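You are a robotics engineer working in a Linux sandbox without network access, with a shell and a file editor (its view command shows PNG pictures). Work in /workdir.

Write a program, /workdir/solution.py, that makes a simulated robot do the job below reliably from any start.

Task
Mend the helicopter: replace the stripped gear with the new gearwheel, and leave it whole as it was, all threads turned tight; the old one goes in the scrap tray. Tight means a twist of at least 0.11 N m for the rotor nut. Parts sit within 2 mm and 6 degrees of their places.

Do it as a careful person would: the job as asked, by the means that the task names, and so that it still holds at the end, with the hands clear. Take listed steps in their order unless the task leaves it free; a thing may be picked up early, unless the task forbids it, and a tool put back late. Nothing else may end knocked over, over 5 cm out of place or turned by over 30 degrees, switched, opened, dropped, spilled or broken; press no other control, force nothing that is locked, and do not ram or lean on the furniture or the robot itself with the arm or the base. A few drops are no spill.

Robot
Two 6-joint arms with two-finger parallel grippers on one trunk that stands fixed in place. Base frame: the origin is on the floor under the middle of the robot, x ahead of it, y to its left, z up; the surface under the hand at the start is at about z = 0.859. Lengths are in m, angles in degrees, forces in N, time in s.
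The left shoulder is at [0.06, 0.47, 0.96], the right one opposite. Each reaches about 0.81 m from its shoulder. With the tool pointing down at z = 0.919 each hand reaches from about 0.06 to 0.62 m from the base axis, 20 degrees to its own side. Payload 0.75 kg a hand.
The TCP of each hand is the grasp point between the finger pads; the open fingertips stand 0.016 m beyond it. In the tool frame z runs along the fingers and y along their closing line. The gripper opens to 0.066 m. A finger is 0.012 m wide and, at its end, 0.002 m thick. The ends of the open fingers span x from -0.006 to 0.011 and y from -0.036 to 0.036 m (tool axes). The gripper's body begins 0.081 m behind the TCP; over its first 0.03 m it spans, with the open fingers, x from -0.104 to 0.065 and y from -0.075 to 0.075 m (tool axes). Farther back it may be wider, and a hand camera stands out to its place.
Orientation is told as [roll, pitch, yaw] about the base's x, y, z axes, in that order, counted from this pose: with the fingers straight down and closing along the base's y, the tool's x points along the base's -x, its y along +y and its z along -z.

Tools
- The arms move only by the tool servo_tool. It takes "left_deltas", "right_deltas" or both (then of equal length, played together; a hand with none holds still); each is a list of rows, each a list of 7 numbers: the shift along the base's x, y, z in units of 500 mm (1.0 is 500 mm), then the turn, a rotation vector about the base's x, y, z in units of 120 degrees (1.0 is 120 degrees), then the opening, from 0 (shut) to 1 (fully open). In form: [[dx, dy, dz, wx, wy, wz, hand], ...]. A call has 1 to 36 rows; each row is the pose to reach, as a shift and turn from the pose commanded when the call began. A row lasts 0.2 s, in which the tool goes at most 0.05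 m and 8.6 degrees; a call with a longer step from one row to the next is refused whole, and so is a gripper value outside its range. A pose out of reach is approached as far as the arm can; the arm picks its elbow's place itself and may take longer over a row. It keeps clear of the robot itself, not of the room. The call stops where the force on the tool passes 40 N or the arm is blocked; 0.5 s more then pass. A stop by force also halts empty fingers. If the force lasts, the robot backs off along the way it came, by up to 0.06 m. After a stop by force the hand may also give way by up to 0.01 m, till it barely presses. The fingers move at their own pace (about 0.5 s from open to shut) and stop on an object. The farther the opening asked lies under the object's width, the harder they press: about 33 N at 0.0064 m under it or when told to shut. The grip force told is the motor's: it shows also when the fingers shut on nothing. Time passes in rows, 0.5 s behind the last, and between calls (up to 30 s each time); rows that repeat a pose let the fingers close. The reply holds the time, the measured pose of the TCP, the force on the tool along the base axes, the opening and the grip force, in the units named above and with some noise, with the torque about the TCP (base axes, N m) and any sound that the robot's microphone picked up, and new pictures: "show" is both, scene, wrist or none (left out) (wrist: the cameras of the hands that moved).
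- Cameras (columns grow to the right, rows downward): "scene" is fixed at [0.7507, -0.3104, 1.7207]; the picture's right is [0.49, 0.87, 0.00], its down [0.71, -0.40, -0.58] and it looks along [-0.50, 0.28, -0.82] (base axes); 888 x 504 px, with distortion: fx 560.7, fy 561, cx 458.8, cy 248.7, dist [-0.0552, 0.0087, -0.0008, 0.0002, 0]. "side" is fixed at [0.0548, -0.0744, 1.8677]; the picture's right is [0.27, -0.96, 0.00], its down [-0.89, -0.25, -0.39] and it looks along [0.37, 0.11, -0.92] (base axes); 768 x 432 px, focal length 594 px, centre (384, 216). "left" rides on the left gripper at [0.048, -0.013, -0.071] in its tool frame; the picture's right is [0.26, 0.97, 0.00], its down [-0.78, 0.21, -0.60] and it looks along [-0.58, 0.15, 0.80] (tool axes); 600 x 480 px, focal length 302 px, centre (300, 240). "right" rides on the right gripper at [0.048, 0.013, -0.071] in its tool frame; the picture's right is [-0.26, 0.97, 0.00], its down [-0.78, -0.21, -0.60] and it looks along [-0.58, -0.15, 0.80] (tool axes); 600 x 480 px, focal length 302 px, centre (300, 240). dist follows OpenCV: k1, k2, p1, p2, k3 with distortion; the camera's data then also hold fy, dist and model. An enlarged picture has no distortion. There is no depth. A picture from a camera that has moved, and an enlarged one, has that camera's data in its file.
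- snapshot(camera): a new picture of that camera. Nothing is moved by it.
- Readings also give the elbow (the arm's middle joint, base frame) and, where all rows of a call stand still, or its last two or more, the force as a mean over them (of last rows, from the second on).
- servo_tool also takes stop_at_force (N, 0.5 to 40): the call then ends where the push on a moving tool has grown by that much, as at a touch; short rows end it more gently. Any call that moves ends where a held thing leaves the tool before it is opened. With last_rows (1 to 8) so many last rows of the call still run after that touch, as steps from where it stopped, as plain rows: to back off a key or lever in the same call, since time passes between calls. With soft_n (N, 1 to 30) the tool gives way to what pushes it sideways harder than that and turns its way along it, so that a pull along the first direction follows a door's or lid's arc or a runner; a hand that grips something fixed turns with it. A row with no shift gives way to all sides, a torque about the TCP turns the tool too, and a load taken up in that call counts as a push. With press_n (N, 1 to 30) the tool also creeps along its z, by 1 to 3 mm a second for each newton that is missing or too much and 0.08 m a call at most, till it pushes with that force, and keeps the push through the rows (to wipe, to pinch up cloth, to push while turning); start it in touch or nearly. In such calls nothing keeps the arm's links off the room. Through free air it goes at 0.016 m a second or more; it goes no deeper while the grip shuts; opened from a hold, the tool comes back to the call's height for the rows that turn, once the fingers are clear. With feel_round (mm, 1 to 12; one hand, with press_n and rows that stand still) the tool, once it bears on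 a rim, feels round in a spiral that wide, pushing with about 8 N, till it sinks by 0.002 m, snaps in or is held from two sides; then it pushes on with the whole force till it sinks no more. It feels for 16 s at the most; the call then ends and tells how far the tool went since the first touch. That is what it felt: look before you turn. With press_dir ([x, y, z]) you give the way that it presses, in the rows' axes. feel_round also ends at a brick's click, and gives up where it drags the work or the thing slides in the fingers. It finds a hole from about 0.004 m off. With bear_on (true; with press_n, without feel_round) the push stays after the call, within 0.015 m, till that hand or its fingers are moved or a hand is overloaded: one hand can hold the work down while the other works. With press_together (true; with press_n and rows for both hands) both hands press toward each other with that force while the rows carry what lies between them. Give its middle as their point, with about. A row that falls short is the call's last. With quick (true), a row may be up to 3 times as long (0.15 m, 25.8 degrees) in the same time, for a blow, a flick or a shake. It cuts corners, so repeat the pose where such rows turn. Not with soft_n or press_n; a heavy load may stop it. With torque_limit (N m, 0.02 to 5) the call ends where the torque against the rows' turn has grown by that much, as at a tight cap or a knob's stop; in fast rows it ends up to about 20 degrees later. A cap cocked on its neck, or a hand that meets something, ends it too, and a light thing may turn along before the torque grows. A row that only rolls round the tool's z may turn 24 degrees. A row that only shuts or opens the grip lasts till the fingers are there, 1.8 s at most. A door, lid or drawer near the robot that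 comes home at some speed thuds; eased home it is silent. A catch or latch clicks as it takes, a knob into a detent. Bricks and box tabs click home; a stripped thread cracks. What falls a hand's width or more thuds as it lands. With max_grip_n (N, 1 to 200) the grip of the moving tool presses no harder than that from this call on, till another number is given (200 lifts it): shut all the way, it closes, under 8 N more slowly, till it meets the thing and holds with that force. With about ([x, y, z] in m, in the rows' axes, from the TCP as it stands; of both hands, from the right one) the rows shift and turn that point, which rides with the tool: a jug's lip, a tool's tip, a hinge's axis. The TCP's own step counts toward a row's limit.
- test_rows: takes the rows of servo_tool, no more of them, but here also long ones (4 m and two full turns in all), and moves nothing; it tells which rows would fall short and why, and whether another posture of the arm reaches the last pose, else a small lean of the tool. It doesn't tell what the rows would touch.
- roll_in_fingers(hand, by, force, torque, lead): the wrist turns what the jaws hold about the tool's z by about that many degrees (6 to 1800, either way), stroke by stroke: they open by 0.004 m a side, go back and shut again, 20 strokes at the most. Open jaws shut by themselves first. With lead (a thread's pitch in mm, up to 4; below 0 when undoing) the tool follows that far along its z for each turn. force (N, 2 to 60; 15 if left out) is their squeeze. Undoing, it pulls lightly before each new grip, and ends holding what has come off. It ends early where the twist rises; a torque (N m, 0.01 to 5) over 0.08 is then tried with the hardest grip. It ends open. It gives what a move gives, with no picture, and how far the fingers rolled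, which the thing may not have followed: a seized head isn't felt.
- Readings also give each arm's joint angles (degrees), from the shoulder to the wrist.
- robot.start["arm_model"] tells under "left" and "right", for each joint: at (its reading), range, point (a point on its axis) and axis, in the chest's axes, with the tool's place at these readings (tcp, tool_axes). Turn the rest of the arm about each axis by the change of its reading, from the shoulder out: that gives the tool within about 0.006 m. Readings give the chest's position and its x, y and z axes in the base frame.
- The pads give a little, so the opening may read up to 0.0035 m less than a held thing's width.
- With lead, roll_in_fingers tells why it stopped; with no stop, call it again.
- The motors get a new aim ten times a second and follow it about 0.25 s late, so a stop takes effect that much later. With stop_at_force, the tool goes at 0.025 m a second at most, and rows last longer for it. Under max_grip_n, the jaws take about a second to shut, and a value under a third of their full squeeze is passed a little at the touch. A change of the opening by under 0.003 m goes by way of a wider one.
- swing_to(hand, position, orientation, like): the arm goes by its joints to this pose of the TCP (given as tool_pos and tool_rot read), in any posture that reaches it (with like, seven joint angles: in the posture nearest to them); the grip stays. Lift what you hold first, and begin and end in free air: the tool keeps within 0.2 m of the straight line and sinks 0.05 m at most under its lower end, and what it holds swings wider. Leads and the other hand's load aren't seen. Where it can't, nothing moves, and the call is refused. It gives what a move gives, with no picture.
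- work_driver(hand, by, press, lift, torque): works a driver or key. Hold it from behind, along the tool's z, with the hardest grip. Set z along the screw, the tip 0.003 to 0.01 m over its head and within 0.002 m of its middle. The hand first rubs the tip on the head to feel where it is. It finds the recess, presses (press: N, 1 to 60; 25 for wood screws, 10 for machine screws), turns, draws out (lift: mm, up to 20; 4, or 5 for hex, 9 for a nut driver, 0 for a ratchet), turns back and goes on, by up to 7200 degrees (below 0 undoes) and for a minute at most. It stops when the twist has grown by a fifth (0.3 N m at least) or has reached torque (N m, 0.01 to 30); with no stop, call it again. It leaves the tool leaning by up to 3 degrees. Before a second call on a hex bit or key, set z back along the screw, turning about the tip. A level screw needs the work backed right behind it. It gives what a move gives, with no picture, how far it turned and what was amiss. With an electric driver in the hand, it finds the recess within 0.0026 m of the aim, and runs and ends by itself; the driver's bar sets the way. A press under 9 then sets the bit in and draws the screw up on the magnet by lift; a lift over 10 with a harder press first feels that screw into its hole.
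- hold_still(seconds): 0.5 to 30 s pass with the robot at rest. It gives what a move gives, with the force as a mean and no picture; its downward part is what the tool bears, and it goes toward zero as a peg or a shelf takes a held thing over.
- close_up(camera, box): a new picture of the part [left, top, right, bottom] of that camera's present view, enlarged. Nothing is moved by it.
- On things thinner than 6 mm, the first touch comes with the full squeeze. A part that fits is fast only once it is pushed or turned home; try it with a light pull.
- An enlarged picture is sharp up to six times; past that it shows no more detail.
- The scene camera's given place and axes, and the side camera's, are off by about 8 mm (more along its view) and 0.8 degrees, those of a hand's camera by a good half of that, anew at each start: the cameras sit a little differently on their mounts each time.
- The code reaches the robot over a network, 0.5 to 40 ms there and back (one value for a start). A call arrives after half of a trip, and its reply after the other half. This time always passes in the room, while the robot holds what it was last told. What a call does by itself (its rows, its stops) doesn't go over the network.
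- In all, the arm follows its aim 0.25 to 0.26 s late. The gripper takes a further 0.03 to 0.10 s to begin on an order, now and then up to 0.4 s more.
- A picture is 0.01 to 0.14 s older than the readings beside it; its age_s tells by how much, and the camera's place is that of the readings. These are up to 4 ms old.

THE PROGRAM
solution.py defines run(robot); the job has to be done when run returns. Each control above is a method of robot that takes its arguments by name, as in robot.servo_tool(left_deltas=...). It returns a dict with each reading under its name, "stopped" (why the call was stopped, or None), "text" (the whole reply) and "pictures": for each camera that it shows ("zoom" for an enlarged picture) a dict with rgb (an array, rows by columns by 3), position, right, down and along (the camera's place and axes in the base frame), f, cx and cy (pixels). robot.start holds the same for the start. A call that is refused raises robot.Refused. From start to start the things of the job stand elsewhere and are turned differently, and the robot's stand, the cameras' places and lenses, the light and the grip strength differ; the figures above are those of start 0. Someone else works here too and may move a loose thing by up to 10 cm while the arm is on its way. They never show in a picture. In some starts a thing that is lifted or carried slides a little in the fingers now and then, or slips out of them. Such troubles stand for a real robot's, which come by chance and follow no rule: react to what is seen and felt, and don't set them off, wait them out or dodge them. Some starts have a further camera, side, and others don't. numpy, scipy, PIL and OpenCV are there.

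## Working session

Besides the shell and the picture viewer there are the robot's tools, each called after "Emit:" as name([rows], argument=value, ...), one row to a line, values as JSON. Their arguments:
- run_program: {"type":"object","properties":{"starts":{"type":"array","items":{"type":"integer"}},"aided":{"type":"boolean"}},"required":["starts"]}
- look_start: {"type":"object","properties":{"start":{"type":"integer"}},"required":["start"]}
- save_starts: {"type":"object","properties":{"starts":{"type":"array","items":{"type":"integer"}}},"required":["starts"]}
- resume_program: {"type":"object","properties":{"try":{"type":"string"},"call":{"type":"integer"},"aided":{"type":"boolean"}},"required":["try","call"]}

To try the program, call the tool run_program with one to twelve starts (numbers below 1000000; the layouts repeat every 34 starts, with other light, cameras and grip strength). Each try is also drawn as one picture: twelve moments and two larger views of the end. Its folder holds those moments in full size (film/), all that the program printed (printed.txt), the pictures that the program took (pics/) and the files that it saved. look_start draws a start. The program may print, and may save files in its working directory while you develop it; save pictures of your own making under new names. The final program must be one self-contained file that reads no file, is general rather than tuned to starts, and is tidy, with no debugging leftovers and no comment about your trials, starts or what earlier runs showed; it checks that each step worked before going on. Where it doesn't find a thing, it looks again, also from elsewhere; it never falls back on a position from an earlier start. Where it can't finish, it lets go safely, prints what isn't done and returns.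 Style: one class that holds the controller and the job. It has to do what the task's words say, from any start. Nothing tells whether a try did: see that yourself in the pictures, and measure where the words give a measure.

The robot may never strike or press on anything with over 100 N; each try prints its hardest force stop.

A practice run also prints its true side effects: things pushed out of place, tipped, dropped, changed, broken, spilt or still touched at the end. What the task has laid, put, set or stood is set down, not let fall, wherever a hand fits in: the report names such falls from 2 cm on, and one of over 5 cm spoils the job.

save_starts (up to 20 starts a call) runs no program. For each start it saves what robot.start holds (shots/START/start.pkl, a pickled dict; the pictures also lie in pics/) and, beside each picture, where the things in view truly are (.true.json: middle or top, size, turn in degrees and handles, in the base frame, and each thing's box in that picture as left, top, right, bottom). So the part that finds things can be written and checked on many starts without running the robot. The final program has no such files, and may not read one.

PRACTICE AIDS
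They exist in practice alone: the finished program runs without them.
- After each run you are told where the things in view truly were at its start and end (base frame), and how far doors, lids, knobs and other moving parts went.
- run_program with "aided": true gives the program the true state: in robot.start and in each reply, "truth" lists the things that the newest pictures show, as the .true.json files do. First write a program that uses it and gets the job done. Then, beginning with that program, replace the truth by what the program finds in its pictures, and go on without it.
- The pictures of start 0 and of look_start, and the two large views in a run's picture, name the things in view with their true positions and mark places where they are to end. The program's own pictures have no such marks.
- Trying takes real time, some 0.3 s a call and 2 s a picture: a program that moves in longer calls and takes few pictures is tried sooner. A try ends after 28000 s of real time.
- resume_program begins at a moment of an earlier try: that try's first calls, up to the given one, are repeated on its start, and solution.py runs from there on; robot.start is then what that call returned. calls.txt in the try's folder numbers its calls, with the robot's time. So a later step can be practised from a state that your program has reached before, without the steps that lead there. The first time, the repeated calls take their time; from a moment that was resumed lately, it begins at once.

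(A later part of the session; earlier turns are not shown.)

View /workdir/runs/020_start0/film.png

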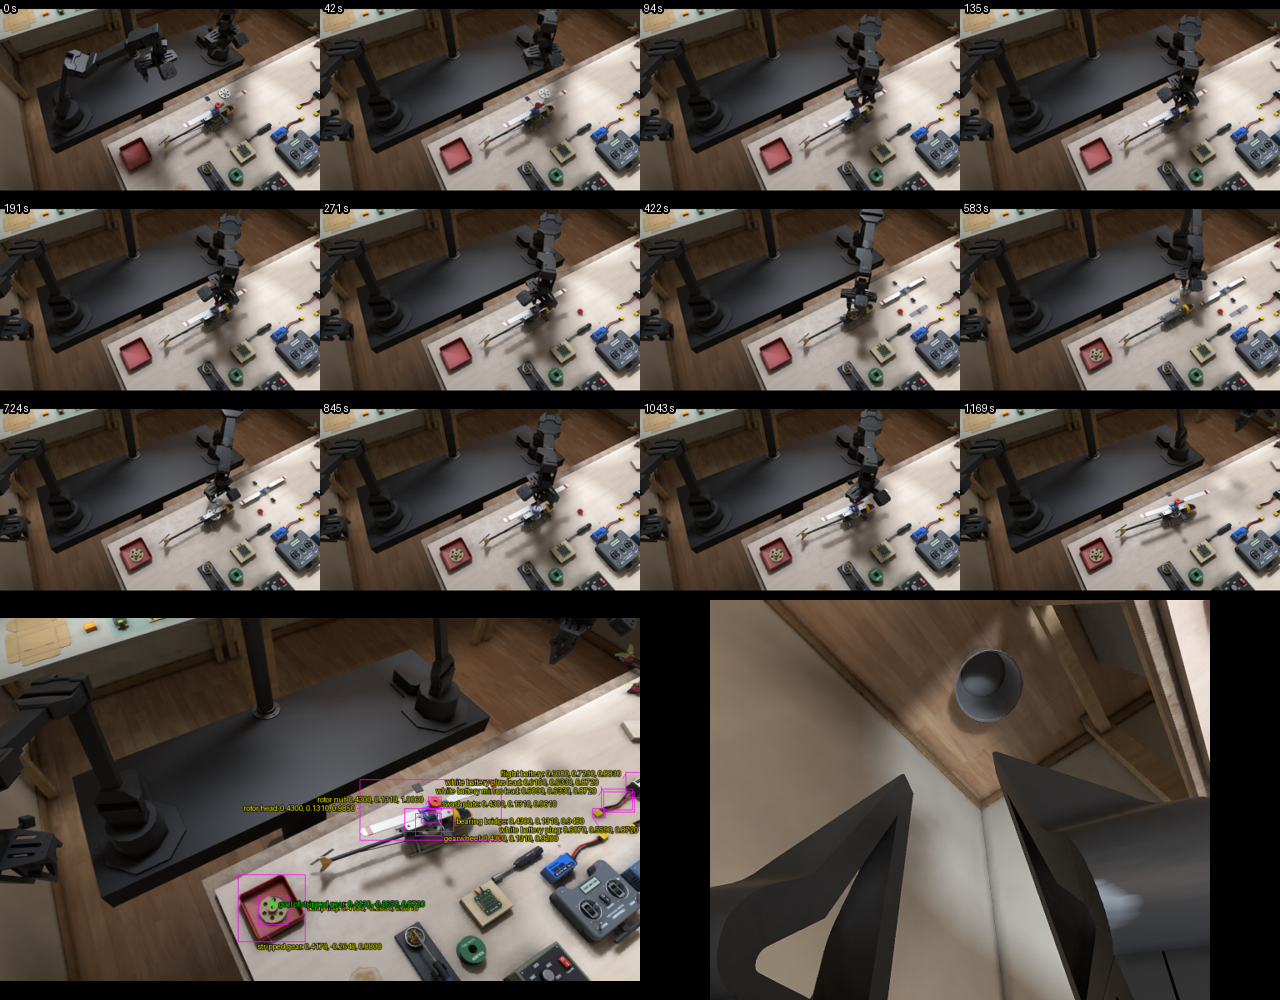

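```bash
cd /workdir; sed -n '/STEP undo_nut/,/STEP lay_aside nut/p' runs/020_start0/trace.txt | cut -c1-190; grep -B9 -A8 "MISHAP mount" runs/020_start0/trace.txt | cut -c1-200
```

```text
28 STEP undo_nut  t=60
32   see#13 helicopter in None True [0.55] [446.  121.7 868.4] h 0.2 t 0.0 [0.448, 0.042, 0.938] -90.0 0
32   see#13 nut in helicopter True [0.66] [ -0.    0.  131.6] h 0.0 t 0.0 [0.448, 0.12, 1.006] -90.0 0
34   see#14 helicopter in None True [0.56] [445.9 121.6 868.4] h 0.1 t 0.0 [0.448, 0.042, 0.938] -90.0 0
34   see#14 nut in helicopter True [0.69] [ -0.    0.  131.5] h -0.0 t 0.1 [0.448, 0.12, 1.006] -90.0 0
35   settle 0 [ 0.  -0.   0.3]
36   shut tip [  3.47  -0.88 137.77] yaw 167.8 tilt 0.2 F [12.1, -10.0, 3.7] Tz -0.05 w 23.7 g 32.6 
40   roll 300 turns 0.83 [-144.0, -89.0, -89.0, -89.0] tip [  0.68  -3.7  137.74] yaw 107.2 tilt 0.4 F [6.3, -4.5, 14.4] Tz -0.12 w 23.1 g 33.5 
45   roll -300 turns 0.83 [-143.0, -90.0, -90.0, -90.0] tip [  3.38  -2.26 138.11] yaw 167.8 tilt 0.7 F [5.9, -3.9, 2.2] Tz 0.06 w 36.3 g 0.0 
46   see#15 helicopter in None True [0.53] [445.  122.4 868.5] h 0.5 t 0.0 [0.447, 0.043, 0.938] -90.0 0
46   see#15 nut in helicopter True [0.53] [ -0.1  -0.  132.1] h -0.0 t 0.1 [0.447, 0.121, 1.007] -143.0 0
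48   settle 2 [0.  0.3 0.9]
49   shut tip [  2.61  -0.45 138.5 ] yaw 167.8 tilt 0.1 F [-9.6, 9.6, -0.8] Tz -0.02 w 24.7 g 33.1 
53   roll 300 turns 1.67 [157.0, -90.0, -90.0, -90.0] tip [  0.78  -3.21 138.99] yaw 107.2 tilt 0.3 F [-1.1, 1.4, 8.0] Tz -0.12 w 24.7 g 33.2 
58   roll -299 turns 1.67 [157.0, -90.0, -90.0, -90.0] tip [  2.42  -1.44 142.25] yaw 167.9 tilt 0.5 F [-6.9, 5.7, -4.0] Tz 0.15 w 35.6 g 0.1 
59   see#16 helicopter in None True [0.52] [444.1 122.9 868.5] h 0.2 t 0.0 [0.446, 0.043, 0.938] -90.0 0
59   see#16 nut in helicopter True [0.57] [ -0.1  -0.  132.8] h -0.0 t 0.1 [0.446, 0.121, 1.008] 157.0 0
64   settle 5 [ 0.4 -0.6  5.5]
64 MISHAP undo_nut  the left hand does not get to its place
67   see#17 helicopter in None True [0.55] [443.9 122.9 868.5] h 0.2 t 0.0 [0.446, 0.043, 0.938] -90.0 0
67   see#17 nut in helicopter True [0.66] [ -0.2  -0.  132.6] h -0.0 t 0.1 [0.446, 0.121, 1.008] 157.0 0
69   see#18 helicopter in None True [0.54] [443.8 122.7 868.4] h 0.3 t 0.0 [0.446, 0.043, 0.938] -90.0 0
69   see#18 nut in helicopter True [0.65] [ -0.2  -0.  132.5] h -0.0 t 0.2 [0.446, 0.121, 1.008] 157.0 0
70   settle 0 [-0.5 -0.4 -0.2]
71   shut tip [  1.76  -0.24 137.25] yaw 168.0 tilt 0.2 F [1.8, -1.7, -0.1] Tz -0.02 w 24.4 g 33.6 
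75   roll 300 turns 2.50 [85.0, -90.0, -90.0, -90.0] tip [ -0.03  -1.96 137.05] yaw 107.7 tilt 0.3 F [1.2, -0.3, 8.5] Tz -0.11 w 22.7 g 33.4 
81   roll -300 turns 2.50 [85.0, -90.0, -90.0, -90.0] tip [  2.45  -0.21 137.95] yaw 168.2 tilt 0.9 F [-9.1, 6.3, -4.7] Tz 0.07 w 36.2 g 0.1 
82   see#19 helicopter in None True [0.54] [443.  122.9 868.5] h 0.1 t 0.0 [0.446, 0.043, 0.938] -90.0 0
82   see#19 nut in helicopter True [0.59] [ -0.2  -0.1 133.4] h 0.0 t 0.1 [0.446, 0.121, 1.009] 85.0 0
82   settle 0 [0.4 0.4 0.4]
83   shut tip [  3.85  -1.17 138.13] yaw 168.0 tilt 0.7 F [8.2, -8.1, 8.3] Tz 0.04 w 24.3 g 32.7 
87   roll 300 turns 3.33 [36.0, -89.0, -89.0, -89.0] tip [  1.58  -5.02 137.83] yaw 107.6 tilt 0.8 F [2.1, -0.5, 7.2] Tz -0.12 w 23.1 g 32.5 
92   roll -300 turns 3.33 [37.0, -89.0, -89.0, -89.0] tip [  3.65  -1.46 140.12] yaw 168.1 tilt 0.7 F [-8.4, 7.0, -4.0] Tz 0.11 w 36.1 g 0.0 
93   see#20 helicopter in None True [0.53] [442.8 124.1 868.5] h 0.8 t 0.0 [0.446, 0.044, 0.938] -89.0 0
93   see#20 nut in helicopter True [0.56] [ -0.1  -0.1 134.2] h 0.0 t 0.1 [0.445, 0.122, 1.01] 37.0 0
95   settle 2 [ 0.5 -0.5  0.5]
96   shut tip [  3.1   -1.2  138.14] yaw 167.9 tilt 0.0 F [5.3, -4.4, 0.0] Tz -0.04 w 24.7 g 32.7 
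100   roll 300 turns 4.17 [-23.0, -89.0, -89.0, -89.0] tip [  1.08  -3.49 138.43] yaw 107.4 tilt 0.2 F [-1.6, 2.5, 7.5] Tz -0.1 w 24.7 g 33.3 
105   roll -300 turns 4.17 [-23.0, -89.0, -89.0, -89.0] tip [  3.64  -2.01 139.02] yaw 168.0 tilt 0.2 F [1.5, -3.3, -0.2] Tz 0.11 w 35.7 g 0.0 
106   see#21 helicopter in None True [0.53] [441.8 124.1 868.5] h 0.7 t 0.0 [0.445, 0.044, 0.938] -89.0 0
106   see#21 nut in helicopter True [0.58] [ -0.1  -0.1 135.1] h -0.0 t 0.1 [0.444, 0.122, 1.011] -23.0 0
107   settle 1 [ 0.9 -0.4  1.6]
108   shut tip [  2.71  -0.51 138.94] yaw 167.9 tilt 0.2 F [1.4, -0.9, 0.9] Tz 0.03 w 23.3 g 33.0 
112   roll 300 turns 5.00 [-94.0, -90.0, -90.0, -90.0] tip [ -0.68  -3.83 138.93] yaw 107.2 tilt 0.1 F [0.2, 0.6, 6.8] Tz -0.09 w 23.1 g 32.7 
117   roll -300 turns 5.00 [-94.0, -90.0, -90.0, -90.0] tip [  1.12  -1.86 140.33] yaw 167.8 tilt 0.0 F [3.5, -3.7, 1.8] Tz 0.12 w 36.1 g 0.0 
118   see#22 helicopter in None True [0.53] [438.9 124.8 868.5] h 0.3 t 0.0 [0.442, 0.046, 0.938] -90.0 0
118   see#22 nut in helicopter True [0.61] [ -0.1  -0.1 135.9] h 0.0 t 0.1 [0.441, 0.123, 1.011] -94.0 0
120   settle 2 [-0.4 -0.8  0.9]
121   shut tip [  2.77  -0.89 138.95] yaw 167.9 tilt 0.3 F [10.5, -10.9, 3.1] Tz -0.07 w 24.7 g 33.0 
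125   roll 300 turns 5.83 [-153.0, -90.0, -90.0, -90.0] tip [  0.82  -3.11 139.35] yaw 107.3 tilt 0.4 F [1.7, -2.5, 12.7] Tz -0.14 w 24.4 g 33.2 
130   roll -300 turns 5.83 [-153.0, -90.0, -90.0, -90.0] tip [  3.53  -1.26 140.24] yaw 167.7 tilt 0.6 F [1.5, -3.3, 1.9] Tz 0.11 w 36.6 g 0.0 
131   see#23 helicopter in None True [0.53] [438.8 124.2 868.5] h 0.3 t 0.0 [0.442, 0.045, 0.938] -90.0 0
131   see#23 nut in helicopter True [0.58] [  0.    0.1 136.6] h -0.0 t 0.1 [0.442, 0.123, 1.012] -153.0 0
131   settle 0 [ 0.5 -0.   0.9]
132   shut tip [  3.49  -0.6  140.15] yaw 167.5 tilt 0.6 F [0.2, -0.7, -0.8] Tz 0.12 w 24.8 g 32.6 
136   roll 300 turns 6.67 [144.0, -90.0, -90.0, -90.0] tip [  1.12  -3.13 139.84] yaw 107.1 tilt 0.7 F [-6.3, 5.6, 3.8] Tz -0.13 w 24.3 g 33.4 
138   see#24 helicopter in None True [0.48] [438.4 123.6 868.5] h 0.3 t 0.0 [0.442, 0.045, 0.938] -90.0 0
139   nut height 137.4
140   push miss [ 1.5  0.8 -0.2] foot [  0.3  -0.3 145.2] h -0.4 tip [  1.38  -3.91 148.51] yaw 107.3 tilt 1.0 F [-8.7, 9.1, -5.9] Tz 0.02 w 22.9 g 33.1 
141   see#26 helicopter in None True [0.46, 0.46, 0.46] [439.5 125.8 868.2] h 0.7 t 0.0 [0.442, 0.045, 0.938] -90.0 0
142   nut height 145.6
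142 STEP lay_aside nut t=235
275   see#66 old gear in None True [0.54] [ 414.5 -264.7  872. ] h -60.4 t 0.0 [0.417, -0.264, 0.88] -151.0 0
276 STEP mount new gear t=534
276 grip ('left', 'new gear') (330, 0)
279   see#67 new gear in None True [0.61] [345.8 280.9 866.9] h -2.8 t 0.0 [0.348, 0.279, 0.876] -93.0 0
281   see#68 new gear in None True [0.54] [344.8 280.7 867.4] h -2.9 t 0.0 [0.348, 0.279, 0.876] -93.0 0
282   settle 0 [-0.  -0.8 -0.1]
283   shut tip [-91.07 156.22   7.83] yaw -29.5 tilt 0.1 F [-0.3, 1.1, 5.5] Tz -0.04 w 17.6 g 22.8 
284   push miss [-0.2 -0.6 -0.4] foot [-90.8 155.3   6.5] h -2.6 tip [-91.31 155.61  15.46] yaw -29.3 tilt 0.4 F [0.0, -0.2, -4.7] Tz -0.09 w 17.6 g 21.9 
285 STOPPED stopped in row 8 (left hand): the held thing left the tool; the commanded pose is now the measured one
286 MISHAP mount new gear the new gear slipped out of the fingers
287 grip ('left', 'new gear') (330, 0)
289   push miss [-0.4  0.3  1.4] tip [-90.94 156.85 168.9 ] yaw -29.4 tilt 0.4 F [-0.7, 0.4, -4.1] Tz 0.09 w 36.1 g 0.0 
292   see#69 new gear in None True [0.6] [340.7 282.5 867.2] h -5.1 t 0.0 [0.343, 0.281, 0.876] -95.0 0
294   see#70 new gear in None True [0.54] [340.  282.4 867.6] h -5.2 t 0.0 [0.343, 0.281, 0.876] -95.0 0
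295   settle 0 [-0.2  0.6 -0.6]
296   shut tip [-95.34 158.79   6.99] yaw -30.0 tilt 0.2 F [-0.3, 2.2, 3.2] Tz 0.0 w 17.7 g 22.3 
297   push miss [0.3 0.1 1.3] foot [-94.5 158.7   8.3] h -5.0 tip [-94.95 158.93  16.31] yaw -29.9 tilt 0.2 F [0.6, 1.3, -3.7] Tz -0.07 w 17.7 g 23.0 
298   push miss [ 0.2 -1.2  0.7] foot [-94.5 157.2  29.7] h -5.1 tip [-95.03 157.54  37.64] yaw -30.1 tilt 0.4 F [0.1, -0.5, -4.9] Tz 0.09 w 17.7 g 22.7 
--
388   see#96 rotor head in None True [0.67] [439.8 470.5 867.8] h 179.8 t 0.0 [0.443, 0.468, 0.883] 90.0 0
390   see#97 rotor head in None True [0.69] [439.9 470.1 867.7] h 179.8 t 0.0 [0.443, 0.468, 0.883] 90.0 0
391   settle 0 [ 0.5  0.4 -0.3]
392   shut tip [  3.21 343.36  11.73] yaw 90.0 tilt 0.2 F [0.9, 1.7, 4.9] Tz -0.02 w 17.2 g 22.5 
393   push miss [ 0.2 -0.1  0.7] foot [  3.3 342.9   8. ] h 179.7 tip [  3.35 343.22  20.47] yaw 90.0 tilt 0.3 F [1.0, 0.4, -5.7] Tz -0.05 w 17.2 g 22.9 
394   push miss [-0.7 -0.1  0.9] foot [  2.4 343.   30.2] h 179.1 tip [  2.41 343.26  42.62] yaw 89.5 tilt 0.3 F [0.4, 0.2, -4.9] Tz 0.07 w 17.2 g 23.0 
395   see#98 rotor head in left True [0.72] [ 3.3  0.  28.5] h -89.8 t 179.9 [0.442, 0.468, 0.914] 89.0 0
397 STOPPED stopped in row 11 (left hand): the held thing left the tool; the commanded pose is now the measured one
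397 TEXT ['heard: thud']
398 MISHAP mount rotor head the rotor head slipped out of the fingers
399 grip ('left', 'rotor head') (-90, 0)
401   push miss [ 0.1 -0.  -0. ] tip [  0.57 327.82 183.4 ] yaw 81.1 tilt 0.6 F [0.7, -1.2, 0.4] Tz 0.15 w 34.0 g 0.0 
404   see#100 rotor head in None True [0.05, 0.63] [513.4 470.4 867.9] h 169.1 t 0.0 [0.518, 0.468, 0.883] 79.0 0
406   see#101 rotor head in None True [0.7] [513.6 470.5 867.7] h 169.0 t 0.0 [0.518, 0.468, 0.883] 79.0 0
407   settle 0 [-0.4 -0.  -1. ]
408   shut tip [ 76.83 343.05  10.69] yaw 78.8 tilt 0.1 F [3.7, -0.6, 7.0] Tz 0.09 w 17.3 g 23.2 
409   push miss [0.1 0.6 0.3] foot [ 77.  343.7   7.6] h 168.9 tip [ 76.93 343.63  18.99] yaw 78.9 tilt 0.1 F [0.0, -0.2, -4.6] Tz 0.1 w 17.3 g 22.8 
410   push miss [ 0.   0.6 -0.1] foot [ 76.9 343.7  29.2] h 168.9 tip [ 76.87 343.58  40.63] yaw 78.9 tilt 0.2 F [1.5, 0.6, -4.7] Tz -0.04 w 17.3 g 23.2 
```

```bash
cd /workdir && cat my/tips.py; python3 my/tips.py runs/020_start0 53 70; sed -n '/STEP start_nut/,$p' runs/020_start0/trace.txt | grep -v "see#.* nut in hel" | cut -c1-170 | awk '{ if ($0 ~ /roll -6 /) {n++; if (n%4==0 || n>44) print} else if ($0 !~ /see#/) print }' | head -90
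```

```text
from dev import *
m,D=load(sys.argv[1]); a,b=int(sys.argv[2]),int(sys.argv[3]); side=sys.argv[4] if len(sys.argv)>4 else 'left'
for n,name,k,r in D['log']:
    if a<=n<=b and name not in('snapshot','close_up'):
        i=max([j for j,s in enumerate(D['shots']) if s['n']<=n]+[0]); restore(m,D,i); m.take_readings(r); T=m.pose(side)
        H=m.pose('helicopter') if 'helicopter' in m.nodes else np.eye(4)
        print(n,name,len(k.get(side+'_deltas',[])),'tip',carry(inv(H)@T,FINGERTIP).round(1),'h %.1f tilt %.1f'%(heading(T),180-tilt(T)),'q',np.degrees(m.arms[side].joints).round(1),'F',r[side+'_wrist_force'],'Tz',r[side+'_wrist_torque'][2],'w %.1f'%m.arms[side].width)
print(np.degrees(m.arms[side].offset))
53 servo_tool 7 tip [  0.8  -3.3 138.9] h 107.2 tilt 0.4 q [ 41.9  35.5  44.2   1.4  99.  145.7] F [-1.1, 1.4, 8.0] Tz -0.12 w 24.7
54 servo_tool 3 tip [  0.2  -2.8 139.1] h 107.3 tilt 0.5 q [ 41.9  35.6  43.9   1.4  99.4 145.8] F [-10.4, 11.2, -9.4] Tz -0.06 w 24.7
55 servo_tool 4 tip [  0.9  -3.6 139.2] h 107.3 tilt 0.4 q [ 41.9  35.7  43.7   1.4  99.2 145.8] F [2.7, -1.4, 1.0] Tz -0.05 w 35.6
56 servo_tool 5 tip [ -2.7  -2.  140.9] h 7.9 tilt 0.6 q [41.9 35.6 43.5  1.6 99.2 46.4] F [6.7, -6.2, 3.7] Tz 0.12 w 35.6
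57 servo_tool 5 tip [  0.3   1.7 143.8] h -91.9 tilt 0.7 q [ 41.9  35.6  42.9   1.5  99.7 -53.4] F [2.1, -2.9, 3.2] Tz 0.08 w 35.6
58 servo_tool 7 tip [  2.5  -1.5 142.2] h 167.9 tilt 0.6 q [  41.9   35.5   43.4    1.5   99.5 -153.6] F [-6.9, 5.7, -4.0] Tz 0.15 w 35.6
60 servo_tool 8 tip [  3.6  -1.8 137.7] h 167.9 tilt 0.3 q [  42.    35.1   45.1    1.1   98.1 -153.6] F [11.6, -10.4, 4.3] Tz 0.08 w 35.6
61 servo_tool 6 tip [  1.1   0.3 138.1] h 167.8 tilt 0.5 q [  42.    34.8   45.4    1.1   98.7 -153.6] F [1.7, -1.2, -1.5] Tz 0.06 w 35.6
62 servo_tool 7 tip [  4.5  -3.1 138.7] h 167.8 tilt 0.3 q [  42.1   35.5   44.1    1.    98.6 -153.6] F [-9.9, 10.4, -4.2] Tz -0.08 w 35.6
63 servo_tool 9 tip [  3.2  -2.  139.2] h 168.1 tilt 0.3 q [  42.1   35.    45.     1.    98.3 -153.3] F [11.7, -11.1, 3.3] Tz 0.01 w 35.6
64 servo_tool 6 tip [  3.3  -1.3 143.1] h 167.8 tilt 0.6 q [  42.1   34.8   44.6    0.9   98.6 -153.6] F [8.7, -7.3, 1.4] Tz 0.11 w 35.6
65 servo_tool 4 tip [  3.3  -1.4 143.4] h 167.8 tilt 0.6 q [  42.    34.7   44.6    1.    98.6 -153.6] F [6.8, -5.0, 1.0] Tz 0.06 w 40.7
66 servo_tool 7 tip [  3.   -0.  165.7] h 167.8 tilt 0.3 q [  42.    37.7   35.     0.7  106.1 -153.7] F [-10.3, 9.9, -5.6] Tz -0.08 w 40.7
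68 servo_tool 5 tip [  2.1  -1.3 151.9] h 167.7 tilt 0.2 q [  42.1   36.2   40.3    1.1  102.2 -153.6] F [12.6, -10.8, 4.2] Tz -0.02 w 40.7
70 servo_tool 13 tip [  2.2  -1.1 137.3] h 168.0 tilt 0.1 q [  42.1   34.7   45.8    1.    97.9 -153.4] F [12.3, -10.6, 5.0] Tz -0.08 w 40.7
[ 0.08  0.33 -0.48 -0.96  1.58  3.52]
438 STEP start_nut  t=888
438 grip ('left', 'nut') (350, 0)
444   settle 0 [ 0.2 -0.9 -0.4]
445   shut tip [ 83.02 232.82   0.67] yaw -9.7 tilt 0.1 F [-3.2, 1.4, 3.1] Tz -0.07 w 23.4 g 23.2 
446   push miss [ 0.8 -0.5  1.9] foot [ 86.5 231.9   8.6] h -119.1 tip [ 83.73 232.39  10.63] yaw -9.8 tilt 0.4 F [2.3, 0.0, -4.0] Tz -0.07 w 23.4 g 22.8 
447   push miss [-0.2 -0.1  2.2] foot [ 85.5 232.2  30.8] h -119.1 tip [ 82.73 232.73  32.85] yaw -9.7 tilt 0.3 F [-0.4, 0.4, -3.4] Tz -0.08 w 23.4 g 22.9 
454   settle 1 [ 0.1 -0.1  0.3]
455   push miss [-0.   0.2  5.2] foot [  0.1   0.  138.7] h -1.5 tip [  1.7   -4.52 138.88] yaw 108.0 tilt 1.9 F [10.8, -9.9, 4.7] Tz -0.07 w 23.2 g 22.9 
459   roll -300 turns 5.17 [-167.0, -91.0, -91.0, -91.0] tip [  5.45  -0.52 136.48] yaw 168.5 tilt 2.2 F [-3.7, 3.4, 2.5] Tz 0.11 w 23.2 g 22.5 
462   nut height 136.9
463   push miss [-0.3  0.2 -5.8] foot [  0.2   0.9 139. ] h 1.6 tip [  4.46   0.15 138.25] yaw 168.1 tilt 3.3 F [-11.5, 10.5, -10.9] Tz 0.11 w 23.2 g 23.1 
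465   nut height 137.0
466   push miss [ 0.3 -0.4  0.5] tip [  5.97  -0.96 137.04] yaw 168.4 tilt 2.6 F [13.2, -11.5, 3.0] Tz -0.11 w 23.2 g 22.3 
466 STEP tighten_nut  t=939
475   settle 0 [-0.6 -0.2  0.4]
476   shut tip [  0.65  -2.68 139.97] yaw 107.7 tilt 0.2 F [11.2, -9.7, 3.6] Tz 0.07 w 24.6 g 32.8 
480   roll -300 turns 4.33 [-109.0, -92.0, -92.0, -92.0] tip [  2.43   0.01 138.76] yaw 168.3 tilt 0.2 F [6.8, -6.0, 12.8] Tz 0.12 w 24.5 g 33.2 
485   roll 300 turns 4.33 [-109.0, -92.0, -92.0, -92.0] tip [ -0.17  -2.2  139.57] yaw 107.5 tilt 0.3 F [-2.5, 2.4, -3.1] Tz -0.05 w 35.3 g 0.1 
486   settle 0 [-0.2  0.4  1. ]
487   shut tip [  1.4   -2.76 139.7 ] yaw 107.5 tilt 0.3 F [4.7, -3.8, 3.9] Tz 0.01 w 24.5 g 33.1 
491   roll -300 turns 3.50 [-38.0, -92.0, -92.0, -93.0] tip [  3.    -0.17 138.18] yaw 167.7 tilt 0.4 F [5.8, -5.2, 10.9] Tz 0.12 w 23.1 g 33.3 
496   roll 300 turns 3.50 [-38.0, -92.0, -92.0, -93.0] tip [  0.32  -2.29 139.21] yaw 107.3 tilt 0.4 F [4.5, -1.9, 1.8] Tz -0.12 w 36.2 g 0.1 
497   settle 0 [0.6 0.  1.6]
498   shut tip [  1.04  -2.85 139.1 ] yaw 107.5 tilt 0.6 F [-1.7, 1.8, -0.5] Tz -0.09 w 23.2 g 33.4 
502   roll -300 turns 2.67 [13.0, -93.0, -94.0, -94.0] tip [  3.86   0.42 137.79] yaw 168.1 tilt 0.5 F [1.5, 0.1, 6.9] Tz 0.13 w 23.2 g 33.1 
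507   roll 300 turns 2.67 [12.0, -94.0, -94.0, -94.0] tip [  1.26  -2.13 137.41] yaw 107.2 tilt 0.7 F [6.4, -6.0, 3.0] Tz -0.13 w 36.2 g 0.0 
509   settle 1 [ 0.4 -0.2  0.4]
510   shut tip [  1.16  -2.97 137.86] yaw 107.6 tilt 0.3 F [7.2, -7.0, 0.2] Tz -0.04 w 24.5 g 32.7 
514   roll -300 turns 1.83 [64.0, -95.0, -95.0, -95.0] tip [  3.54   0.53 136.29] yaw 168.3 tilt 0.1 F [-1.5, 1.0, 6.9] Tz 0.17 w 23.4 g 33.7 
519   roll 299 turns 1.83 [64.0, -95.0, -95.0, -95.0] tip [  1.54  -1.9  136.18] yaw 107.2 tilt 0.1 F [6.9, -4.9, 2.8] Tz -0.11 w 35.4 g 0.1 
521   settle 1 [ 0.6  0.  -0.1]
522   shut tip [  1.51  -2.71 137.39] yaw 107.7 tilt 0.1 F [8.8, -7.2, 1.1] Tz -0.13 w 25.0 g 32.8 
526   roll -300 turns 1.00 [125.0, -95.0, -95.0, -95.0] tip [  3.38   0.12 136.2 ] yaw 168.3 tilt 0.1 F [-2.0, 2.0, 4.0] Tz 0.12 w 25.0 g 33.6 
531   roll 299 turns 1.00 [125.0, -95.0, -95.0, -95.0] tip [  0.92  -2.38 136.49] yaw 107.1 tilt 0.1 F [1.1, -0.7, -1.2] Tz -0.08 w 35.8 g 0.1 
532   settle 0 [ 0.4 -0.3 -0.9]
533   shut tip [  1.3   -2.82 136.52] yaw 107.2 tilt 0.1 F [0.1, 2.1, 0.1] Tz -0.11 w 22.9 g 32.3 
539   roll -6 turns 0.93 [105.0, -95.0, -95.0, -95.0] tip [  0.36  -2.94 135.85] yaw 84.0 tilt 0.1 F [-1.0, -0.3, 12.9] Tz 0.08 w 23.1 g 33.0 
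544   roll -6 turns 0.87 [81.0, -95.0, -95.0, -95.0] tip [ -0.91  -2.59 135.55] yaw 59.7 tilt 0.1 F [0.5, -0.2, 12.2] Tz 0.09 w 23.1 g 32.9 
549   roll -6 turns 0.80 [57.0, -95.0, -95.0, -95.0] tip [ -2.01  -1.75 135.42] yaw 35.7 tilt 0.2 F [7.1, -6.1, 15.9] Tz 0.13 w 23.1 g 32.8 
555   roll -6 turns 0.73 [34.0, -95.0, -95.0, -95.0] tip [ -2.42  -0.73 135.3 ] yaw 11.9 tilt 0.1 F [0.9, -1.1, 12.7] Tz 0.15 w 23.1 g 33.1 
560   roll -6 turns 0.67 [10.0, -95.0, -95.0, -95.0] tip [ -2.65   0.45 135.1 ] yaw -12.1 tilt 0.1 F [-0.7, -0.7, 12.4] Tz 0.1 w 23.1 g 33.0 
565   roll -6 turns 0.60 [-14.0, -95.0, -95.0, -95.0] tip [ -2.24   1.6  135.01] yaw -36.4 tilt 0.2 F [3.3, -3.0, 14.9] Tz 0.1 w 23.1 g 33.2 
571   roll -6 turns 0.53 [-38.0, -95.0, -95.0, -95.0] tip [ -1.5    2.56 134.93] yaw -60.4 tilt 0.2 F [-4.9, 3.8, 9.0] Tz 0.12 w 23.1 g 33.2 
576   roll -6 turns 0.47 [-62.0, -95.0, -95.0, -95.0] tip [ -0.25   2.9  134.84] yaw -84.5 tilt 0.2 F [0.7, -1.8, 12.0] Tz 0.12 w 23.1 g 33.2 
581   roll -6 turns 0.40 [-86.0, -95.0, -95.0, -95.0] tip [  0.95   2.79 134.73] yaw -108.3 tilt 0.3 F [-2.7, 1.4, 9.6] Tz 0.11 w 23.1 g 33.0 
587   roll -6 turns 0.33 [-110.0, -95.0, -95.0, -95.0] tip [  1.85   2.42 134.72] yaw -132.0 tilt 0.1 F [2.2, -1.7, 11.4] Tz 0.1 w 23.1 g 32.9 
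592   roll -6 turns 0.27 [-134.0, -95.0, -95.0, -95.0] tip [  2.73   1.61 134.61] yaw -156.5 tilt 0.2 F [0.9, -0.5, 11.8] Tz 0.12 w 23.1 g 32.7 
593   roll -6 turns 0.25 [-140.0, -95.0, -95.0, -95.0] tip [  2.88   1.22 134.6 ] yaw -162.2 tilt 0.1 F [6.7, -6.8, 15.7] Tz 0.11 w 23.1 g 33.1 
595   roll -6 turns 0.23 [-146.0, -95.0, -95.0, -95.0] tip [  3.09   1.04 134.5 ] yaw -168.2 tilt 0.1 F [5.8, -5.8, 13.9] Tz 0.12 w 23.1 g 32.7 
596   roll -6 turns 0.22 [-152.0, -95.0, -95.0, -95.0] tip [  3.17   0.73 134.5 ] yaw -174.2 tilt 0.1 F [5.3, -3.6, 13.5] Tz 0.09 w 23.1 g 33.0 
597   roll -6 turns 0.20 [-158.0, -95.0, -95.0, -95.0] tip [  3.23   0.34 134.5 ] yaw 179.8 tilt 0.1 F [6.9, -6.3, 15.3] Tz 0.06 w 23.1 g 33.0 
599   roll -6 turns 0.18 [-164.0, -95.0, -95.0, -95.0] tip [  3.15   0.06 134.38] yaw 173.7 tilt 0.0 F [4.7, -5.1, 13.8] Tz 0.14 w 23.1 g 32.9 
600   roll -6 turns 0.17 [-170.0, -95.0, -95.0, -95.0] tip [  3.14  -0.23 134.38] yaw 168.0 tilt 0.0 F [3.3, -2.3, 12.4] Tz 0.1 w 23.1 g 32.9 
601   roll -6 turns 0.15 [-176.0, -95.0, -95.0, -95.0] tip [  3.06  -0.56 134.38] yaw 161.6 tilt 0.1 F [7.5, -6.1, 15.3] Tz 0.15 w 23.1 g 33.3 
608   roll 306 turns 0.15 [-176.0, -95.0, -95.0, -95.0] tip [  1.05  -3.37 138.16] yaw 107.2 tilt 0.2 F [1.1, -0.6, 0.3] Tz -0.07 w 35.8 g 0.1 
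610   settle 1 [-0.3  0.7  0.3]
611   shut tip [  0.76  -1.08 137.7 ] yaw 107.7 tilt 0.3 F [2.8, -2.1, 0.8] Tz -0.05 w 24.2 g 32.6 
613   roll -6 turns 0.13 [171.0, -95.0, -96.0, -96.0] tip [  0.62  -1.37 137.1 ] yaw 102.2 tilt 0.3 F [4.1, -4.2, 16.3] Tz 0.13 w 23.1 g 33.3 
614   roll -6 turns 0.12 [165.0, -95.0, -96.0, -96.0] tip [  0.34  -1.43 137.1 ] yaw 96.4 tilt 0.3 F [5.4, -3.8, 16.3] Tz 0.14 w 23.1 g 33.1 
615   roll -6 turns 0.10 [159.0, -95.0, -96.0, -96.0] tip [  0.12  -1.46 137.  ] yaw 90.1 tilt 0.4 F [3.7, -5.1, 15.6] Tz 0.13 w 23.1 g 32.9 
617   roll -6 turns 0.08 [153.0, -95.0, -96.0, -96.0] tip [  0.16  -2.   137.02] yaw 84.2 tilt 0.3 F [-1.7, 1.6, 10.0] Tz 0.13 w 23.0 g 32.5 
618   roll -6 turns 0.07 [147.0, -95.0, -96.0, -96.0] tip [  0.01  -2.1  137.01] yaw 78.4 tilt 0.3 F [6.1, -5.5, 16.7] Tz 0.09 w 23.0 g 33.1 
619   roll -6 turns 0.05 [140.0, -96.0, -96.0, -96.0] tip [ -0.44  -1.94 136.92] yaw 71.9 tilt 0.3 F [-0.1, 1.1, 9.8] Tz 0.16 w 23.0 g 32.8 
621   roll -6 turns 0.03 [135.0, -96.0, -96.0, -96.0] tip [ -0.34  -1.95 136.82] yaw 66.2 tilt 0.3 F [-3.0, 2.5, 9.1] Tz 0.15 w 23.0 g 32.8 
622   roll -6 turns 0.02 [129.0, -96.0, -96.0, -96.0] tip [ -0.51  -1.85 136.82] yaw 60.3 tilt 0.3 F [-3.1, 2.2, 10.1] Tz 0.17 w 23.0 g 33.3 
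623   roll -6 turns -0.00 [123.0, -96.0, -96.0, -96.0] tip [ -0.77  -1.7  136.82] yaw 54.4 tilt 0.3 F [-2.1, 1.0, 9.3] Tz 0.19 w 23.0 g 32.9 
625   roll -6 turns -0.02 [117.0, -96.0, -96.0, -96.0] tip [ -0.99  -1.62 136.71] yaw 48.4 tilt 0.4 F [-2.7, 1.4, 9.2] Tz 0.19 w 23.0 g 33.0 
627   roll -6 turns -0.03 [111.0, -96.0, -96.0, -96.0] tip [ -1.23  -1.54 136.72] yaw 42.3 tilt 0.2 F [-0.4, 0.4, 11.4] Tz 0.24 w 23.0 g 33.1 
629   roll -6 turns -0.05 [105.0, -96.0, -96.0, -96.0] tip [ -1.34  -1.39 136.43] yaw 36.5 tilt 0.3 F [0.8, -1.8, 13.5] Tz 0.24 w 23.0 g 32.8 
631   roll -6 turns -0.07 [99.0, -96.0, -96.0, -96.0] tip [ -1.44  -1.28 136.47] yaw 30.5 tilt 0.2 F [2.2, -1.1, 13.4] Tz 0.27 w 23.0 g 33.0 
633   roll -6 turns -0.08 [94.0, -96.0, -96.0, -96.0] tip [ -1.48  -1.11 136.29] yaw 24.6 tilt 0.3 F [5.0, -7.0, 16.5] Tz 0.34 w 23.1 g 32.7 
635   roll -6 turns -0.10 [89.0, -99.0, -99.0, -99.0] tip [ -2.96   0.36 136.4 ] yaw 18.7 tilt 0.6 F [1.1, -1.0, 14.9] Tz 0.37 w 23.1 g 33.4 
639 STEP inspect  t=1156
643 STEP unload left t=1160
643 STEP rest left t=1160
644 STEP unload right t=1167
644 STEP rest right t=1167
```

```bash
cd /workdir && for s in 5 19 31; do echo == $s; grep -E "roll -6 |roll [23]" runs/020_start$s/trace.txt | tail -22 | sed -E 's/tip \[ *[-0-9.]+ +[-0-9.]+ +/z [/; s/yaw.*F/F/' | cut -c1-130; done; grep -c . runs/020_start5/calls.txt; grep -h -i -E "TEXT|STOPPED|MISHAP" runs/020*/trace.txt
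```

```text
== 5
630   roll -6 turns -0.58 [-74.0, -92.0, -91.0, -92.0] z [136.17] F [0.9, -0.2, 14.4] Tz 0.11 w 23.0 g 32.6 
631   roll -6 turns -0.60 [-80.0, -92.0, -91.0, -92.0] z [136.07] F [2.2, -1.2, 13.8] Tz 0.13 w 23.0 g 33.0 
633   roll -6 turns -0.62 [-86.0, -92.0, -91.0, -92.0] z [136.08] F [3.0, -3.1, 13.5] Tz 0.09 w 23.0 g 33.1 
634   roll -6 turns -0.63 [-91.0, -92.0, -91.0, -92.0] z [136.07] F [4.3, -2.6, 14.4] Tz 0.13 w 23.0 g 33.3 
635   roll -6 turns -0.65 [-98.0, -92.0, -91.0, -92.0] z [136.05] F [4.1, -1.3, 13.6] Tz 0.12 w 23.0 g 33.0 
637   roll -6 turns -0.67 [-104.0, -92.0, -91.0, -92.0] z [136.09] F [1.0, -2.0, 11.4] Tz 0.09 w 23.0 g 33.5 
638   roll -6 turns -0.68 [-110.0, -92.0, -91.0, -92.0] z [135.99] F [-2.0, 0.8, 10.4] Tz 0.16 w 23.0 g 33.4 
639   roll -6 turns -0.70 [-116.0, -92.0, -91.0, -92.0] z [135.99] F [-2.6, 1.8, 9.4] Tz 0.13 w 23.0 g 32.8 
645   roll 305 turns -0.70 [-116.0, -92.0, -92.0, -92.0] z [137.02] F [-0.1, 0.5, -1.1] Tz -0.03 w 35.9 g 0.1 
649   roll -6 turns -0.72 [-125.0, -92.0, -92.0, -92.0] z [136.83] F [-0.7, -0.1, 16.5] Tz 0.14 w 23.2 g 33.0 
650   roll -6 turns -0.73 [-131.0, -92.0, -92.0, -92.0] z [136.74] F [-2.0, 0.7, 15.1] Tz 0.15 w 23.5 g 33.3 
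651   roll -6 turns -0.75 [-137.0, -93.0, -92.0, -92.0] z [136.75] F [2.7, -2.0, 17.0] Tz 0.14 w 23.5 g 33.1 
653   roll -6 turns -0.77 [-143.0, -93.0, -92.0, -92.0] z [136.59] F [-4.5, 2.5, 12.8] Tz 0.13 w 23.5 g 33.3 
654   roll -6 turns -0.78 [-150.0, -93.0, -92.0, -92.0] z [136.59] F [1.3, -0.7, 16.1] Tz 0.14 w 23.5 g 32.8 
655   roll -6 turns -0.80 [-155.0, -93.0, -92.0, -92.0] z [136.57] F [3.2, -2.1, 16.2] Tz 0.17 w 23.4 g 32.9 
657   roll -6 turns -0.82 [-162.0, -93.0, -92.0, -92.0] z [136.62] F [-3.0, 0.8, 11.7] Tz 0.16 w 23.4 g 33.3 
658   roll -6 turns -0.83 [-168.0, -93.0, -92.0, -92.0] z [136.53] F [2.2, -1.9, 15.6] Tz 0.24 w 23.4 g 33.0 
660   roll -6 turns -0.85 [-174.0, -93.0, -92.0, -92.0] z [136.43] F [2.4, -2.6, 15.6] Tz 0.3 w 23.4 g 33.0 
662   roll -6 turns -0.87 [-180.0, -93.0, -92.0, -92.0] z [136.38] F [-2.9, -0.8, 13.5] Tz 0.32 w 23.4 g 32.7 
664   roll -6 turns -0.88 [174.0, -93.0, -92.0, -92.0] z [136.39] F [-1.8, -0.2, 12.1] Tz 0.36 w 23.4 g 33.0 
666   roll -6 turns -0.90 [169.0, -94.0, -93.0, -93.0] z [136.35] F [-0.9, -0.4, 13.7] Tz 0.26 w 23.4 g 33.2 
668   roll -6 turns -0.92 [163.0, -98.0, -97.0, -97.0] z [136.4 ] F [-4.1, 1.3, 11.7] Tz 0.44 w 23.5 g 33.3 
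== 19
574   roll -6 turns 0.08 [178.0, -92.0, -93.0, -93.0] z [133.99] F [-0.3, 0.3, 9.7] Tz 0.11 w 23.3 g 28.1 
575   roll -6 turns 0.07 [172.0, -92.0, -93.0, -93.0] z [133.9 ] F [-0.4, 0.6, 9.4] Tz 0.1 w 23.3 g 27.8 
576   roll -6 turns 0.05 [166.0, -92.0, -93.0, -93.0] z [134.09] F [-1.2, 0.5, 12.0] Tz 0.14 w 23.3 g 28.2 
578   roll -6 turns 0.03 [160.0, -92.0, -93.0, -93.0] z [133.98] F [-2.5, 2.1, 9.0] Tz 0.16 w 23.3 g 28.4 
579   roll -6 turns 0.02 [154.0, -92.0, -93.0, -93.0] z [133.98] F [0.2, 0.4, 10.9] Tz 0.12 w 23.3 g 28.0 
580   roll -6 turns -0.00 [148.0, -93.0, -93.0, -93.0] z [133.99] F [2.4, -2.4, 12.4] Tz 0.1 w 23.3 g 28.0 
582   roll -6 turns -0.02 [142.0, -93.0, -93.0, -93.0] z [133.86] F [-2.0, 0.9, 9.4] Tz 0.14 w 23.3 g 27.6 
583   roll -6 turns -0.03 [136.0, -93.0, -93.0, -93.0] z [133.88] F [-1.3, 1.1, 9.1] Tz 0.15 w 23.3 g 28.3 
584   roll -6 turns -0.05 [130.0, -93.0, -93.0, -93.0] z [133.87] F [-0.8, 1.5, 8.9] Tz 0.12 w 23.3 g 28.2 
586   roll -6 turns -0.07 [125.0, -93.0, -93.0, -93.0] z [133.78] F [-0.3, 0.8, 9.5] Tz 0.12 w 23.3 g 27.9 
587   roll -6 turns -0.08 [119.0, -93.0, -93.0, -93.0] z [133.78] F [-2.3, 2.3, 9.3] Tz 0.17 w 23.3 g 27.8 
588   roll -6 turns -0.10 [113.0, -93.0, -93.0, -93.0] z [133.78] F [-2.8, 1.8, 8.0] Tz 0.13 w 23.3 g 28.1 
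590   roll -6 turns -0.12 [107.0, -93.0, -93.0, -93.0] z [133.65] F [-0.7, 0.5, 8.7] Tz 0.16 w 23.3 g 28.2 
591   roll -6 turns -0.13 [102.0, -93.0, -93.0, -93.0] z [133.55] F [-2.5, 1.5, 8.8] Tz 0.22 w 23.3 g 27.8 
593   roll -6 turns -0.15 [96.0, -93.0, -93.0, -93.0] z [133.32] F [-0.3, -0.7, 9.8] Tz 0.27 w 23.3 g 28.0 
595   roll -6 turns -0.17 [92.0, -93.0, -93.0, -93.0] z [133.21] F [0.0, -1.1, 9.8] Tz 0.33 w 23.4 g 27.4 
597   roll -6 turns -0.18 [86.0, -94.0, -94.0, -93.0] z [132.81] F [1.5, -1.8, 11.2] Tz 0.32 w 23.4 g 28.1 
603   roll 227 turns -0.18 [86.0, -94.0, -94.0, -93.0] z [140.22] F [3.7, -2.6, 2.1] Tz -0.1 w 36.4 g 0.0 
612   roll -6 turns -0.20 [83.0, -94.0, -94.0, -93.0] z [136.02] F [0.7, -2.6, 15.5] Tz 0.38 w 23.2 g 28.5 
614   roll -6 turns -0.22 [78.0, -94.0, -94.0, -94.0] z [135.95] F [0.9, -1.3, 14.8] Tz 0.44 w 23.3 g 27.7 
616   roll -6 turns -0.23 [75.0, -96.0, -96.0, -95.0] z [135.32] F [-0.4, 0.4, 14.3] Tz 0.34 w 23.8 g 28.3 
618   roll -6 turns -0.25 [73.0, -97.0, -97.0, -97.0] z [135.01] F [1.5, -2.4, 14.8] Tz 0.35 w 24.2 g 28.0 
== 31
608   roll -6 turns 0.23 [-42.0, -97.0, -99.0, -99.0] z [137.36] F [-2.4, 1.5, 9.3] Tz 0.13 w 23.2 g 33.2 
609   roll -6 turns 0.22 [-48.0, -97.0, -99.0, -99.0] z [137.25] F [4.7, -1.1, 13.4] Tz 0.14 w 23.2 g 33.0 
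611   roll -6 turns 0.20 [-54.0, -97.0, -99.0, -99.0] z [137.27] F [5.5, -2.7, 13.7] Tz 0.11 w 23.2 g 32.7 
612   roll -6 turns 0.18 [-60.0, -97.0, -99.0, -99.0] z [137.17] F [-2.5, 1.3, 9.2] Tz 0.13 w 23.2 g 33.2 
613   roll -6 turns 0.17 [-66.0, -97.0, -99.0, -99.0] z [137.17] F [-4.3, 2.3, 7.3] Tz 0.13 w 23.2 g 32.6 
619   roll 300 turns 0.17 [-66.0, -97.0, -99.0, -99.0] z [139.05] F [-4.4, 3.0, -1.2] Tz -0.1 w 36.1 g 0.1 
628   roll -6 turns 0.15 [-84.0, -98.0, -99.0, -100.0] z [137.62] F [1.9, -1.1, 13.4] Tz 0.15 w 23.3 g 33.0 
629   roll -6 turns 0.13 [-90.0, -98.0, -99.0, -100.0] z [137.52] F [1.7, -1.0, 13.6] Tz 0.16 w 23.3 g 33.0 
630   roll -6 turns 0.12 [-96.0, -98.0, -99.0, -100.0] z [137.5 ] F [-5.0, 2.6, 10.0] Tz 0.17 w 23.2 g 32.9 
632   roll -6 turns 0.10 [-102.0, -98.0, -99.0, -100.0] z [137.82] F [-5.6, 2.8, 9.5] Tz 0.15 w 23.2 g 33.4 
633   roll -6 turns 0.08 [-108.0, -98.0, -99.0, -100.0] z [137.8 ] F [-6.4, 2.5, 9.3] Tz 0.15 w 23.2 g 33.0 
634   roll -6 turns 0.07 [-115.0, -98.0, -99.0, -100.0] z [137.7 ] F [2.8, -2.4, 14.9] Tz 0.14 w 23.2 g 33.0 
636   roll -6 turns 0.05 [-121.0, -98.0, -99.0, -100.0] z [137.13] F [3.5, -2.8, 17.2] Tz 0.16 w 23.2 g 33.1 
637   roll -6 turns 0.03 [-127.0, -98.0, -99.0, -100.0] z [137.13] F [-1.5, 0.4, 12.5] Tz 0.16 w 23.2 g 33.2 
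638   roll -6 turns 0.02 [-133.0, -98.0, -100.0, -100.0] z [137.13] F [-2.0, 0.3, 13.1] Tz 0.14 w 23.2 g 33.1 
640   roll -6 turns -0.00 [-139.0, -98.0, -100.0, -100.0] z [137.17] F [2.3, -1.9, 16.0] Tz 0.18 w 23.2 g 33.2 
641   roll -6 turns -0.02 [-145.0, -98.0, -100.0, -100.0] z [137.17] F [-2.1, -1.1, 13.7] Tz 0.2 w 23.2 g 33.2 
643   roll -6 turns -0.03 [-151.0, -98.0, -100.0, -100.0] z [137.07] F [1.5, -2.4, 16.1] Tz 0.15 w 23.2 g 33.1 
645   roll -6 turns -0.05 [-157.0, -98.0, -100.0, -100.0] z [136.99] F [-4.2, 1.8, 11.4] Tz 0.2 w 23.2 g 32.8 
647   roll -6 turns -0.07 [-163.0, -99.0, -100.0, -100.0] z [136.92] F [-6.2, 2.1, 9.5] Tz 0.28 w 23.2 g 33.3 
649   roll -6 turns -0.08 [-169.0, -99.0, -100.0, -100.0] z [136.96] F [-9.3, 4.4, 10.9] Tz 0.3 w 23.2 g 33.0 
651   roll -6 turns -0.10 [-174.0, -101.0, -102.0, -102.0] z [136.82] F [-6.4, 3.3, 9.0] Tz 0.31 w 23.3 g 32.8 
678
64 MISHAP undo_nut  the left hand does not get to its place
285 STOPPED stopped in row 8 (left hand): the held thing left the tool; the commanded pose is now the measured one
286 MISHAP mount new gear the new gear slipped out of the fingers
397 STOPPED stopped in row 11 (left hand): the held thing left the tool; the commanded pose is now the measured one
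397 TEXT ['heard: thud']
398 MISHAP mount rotor head the rotor head slipped out of the fingers
```

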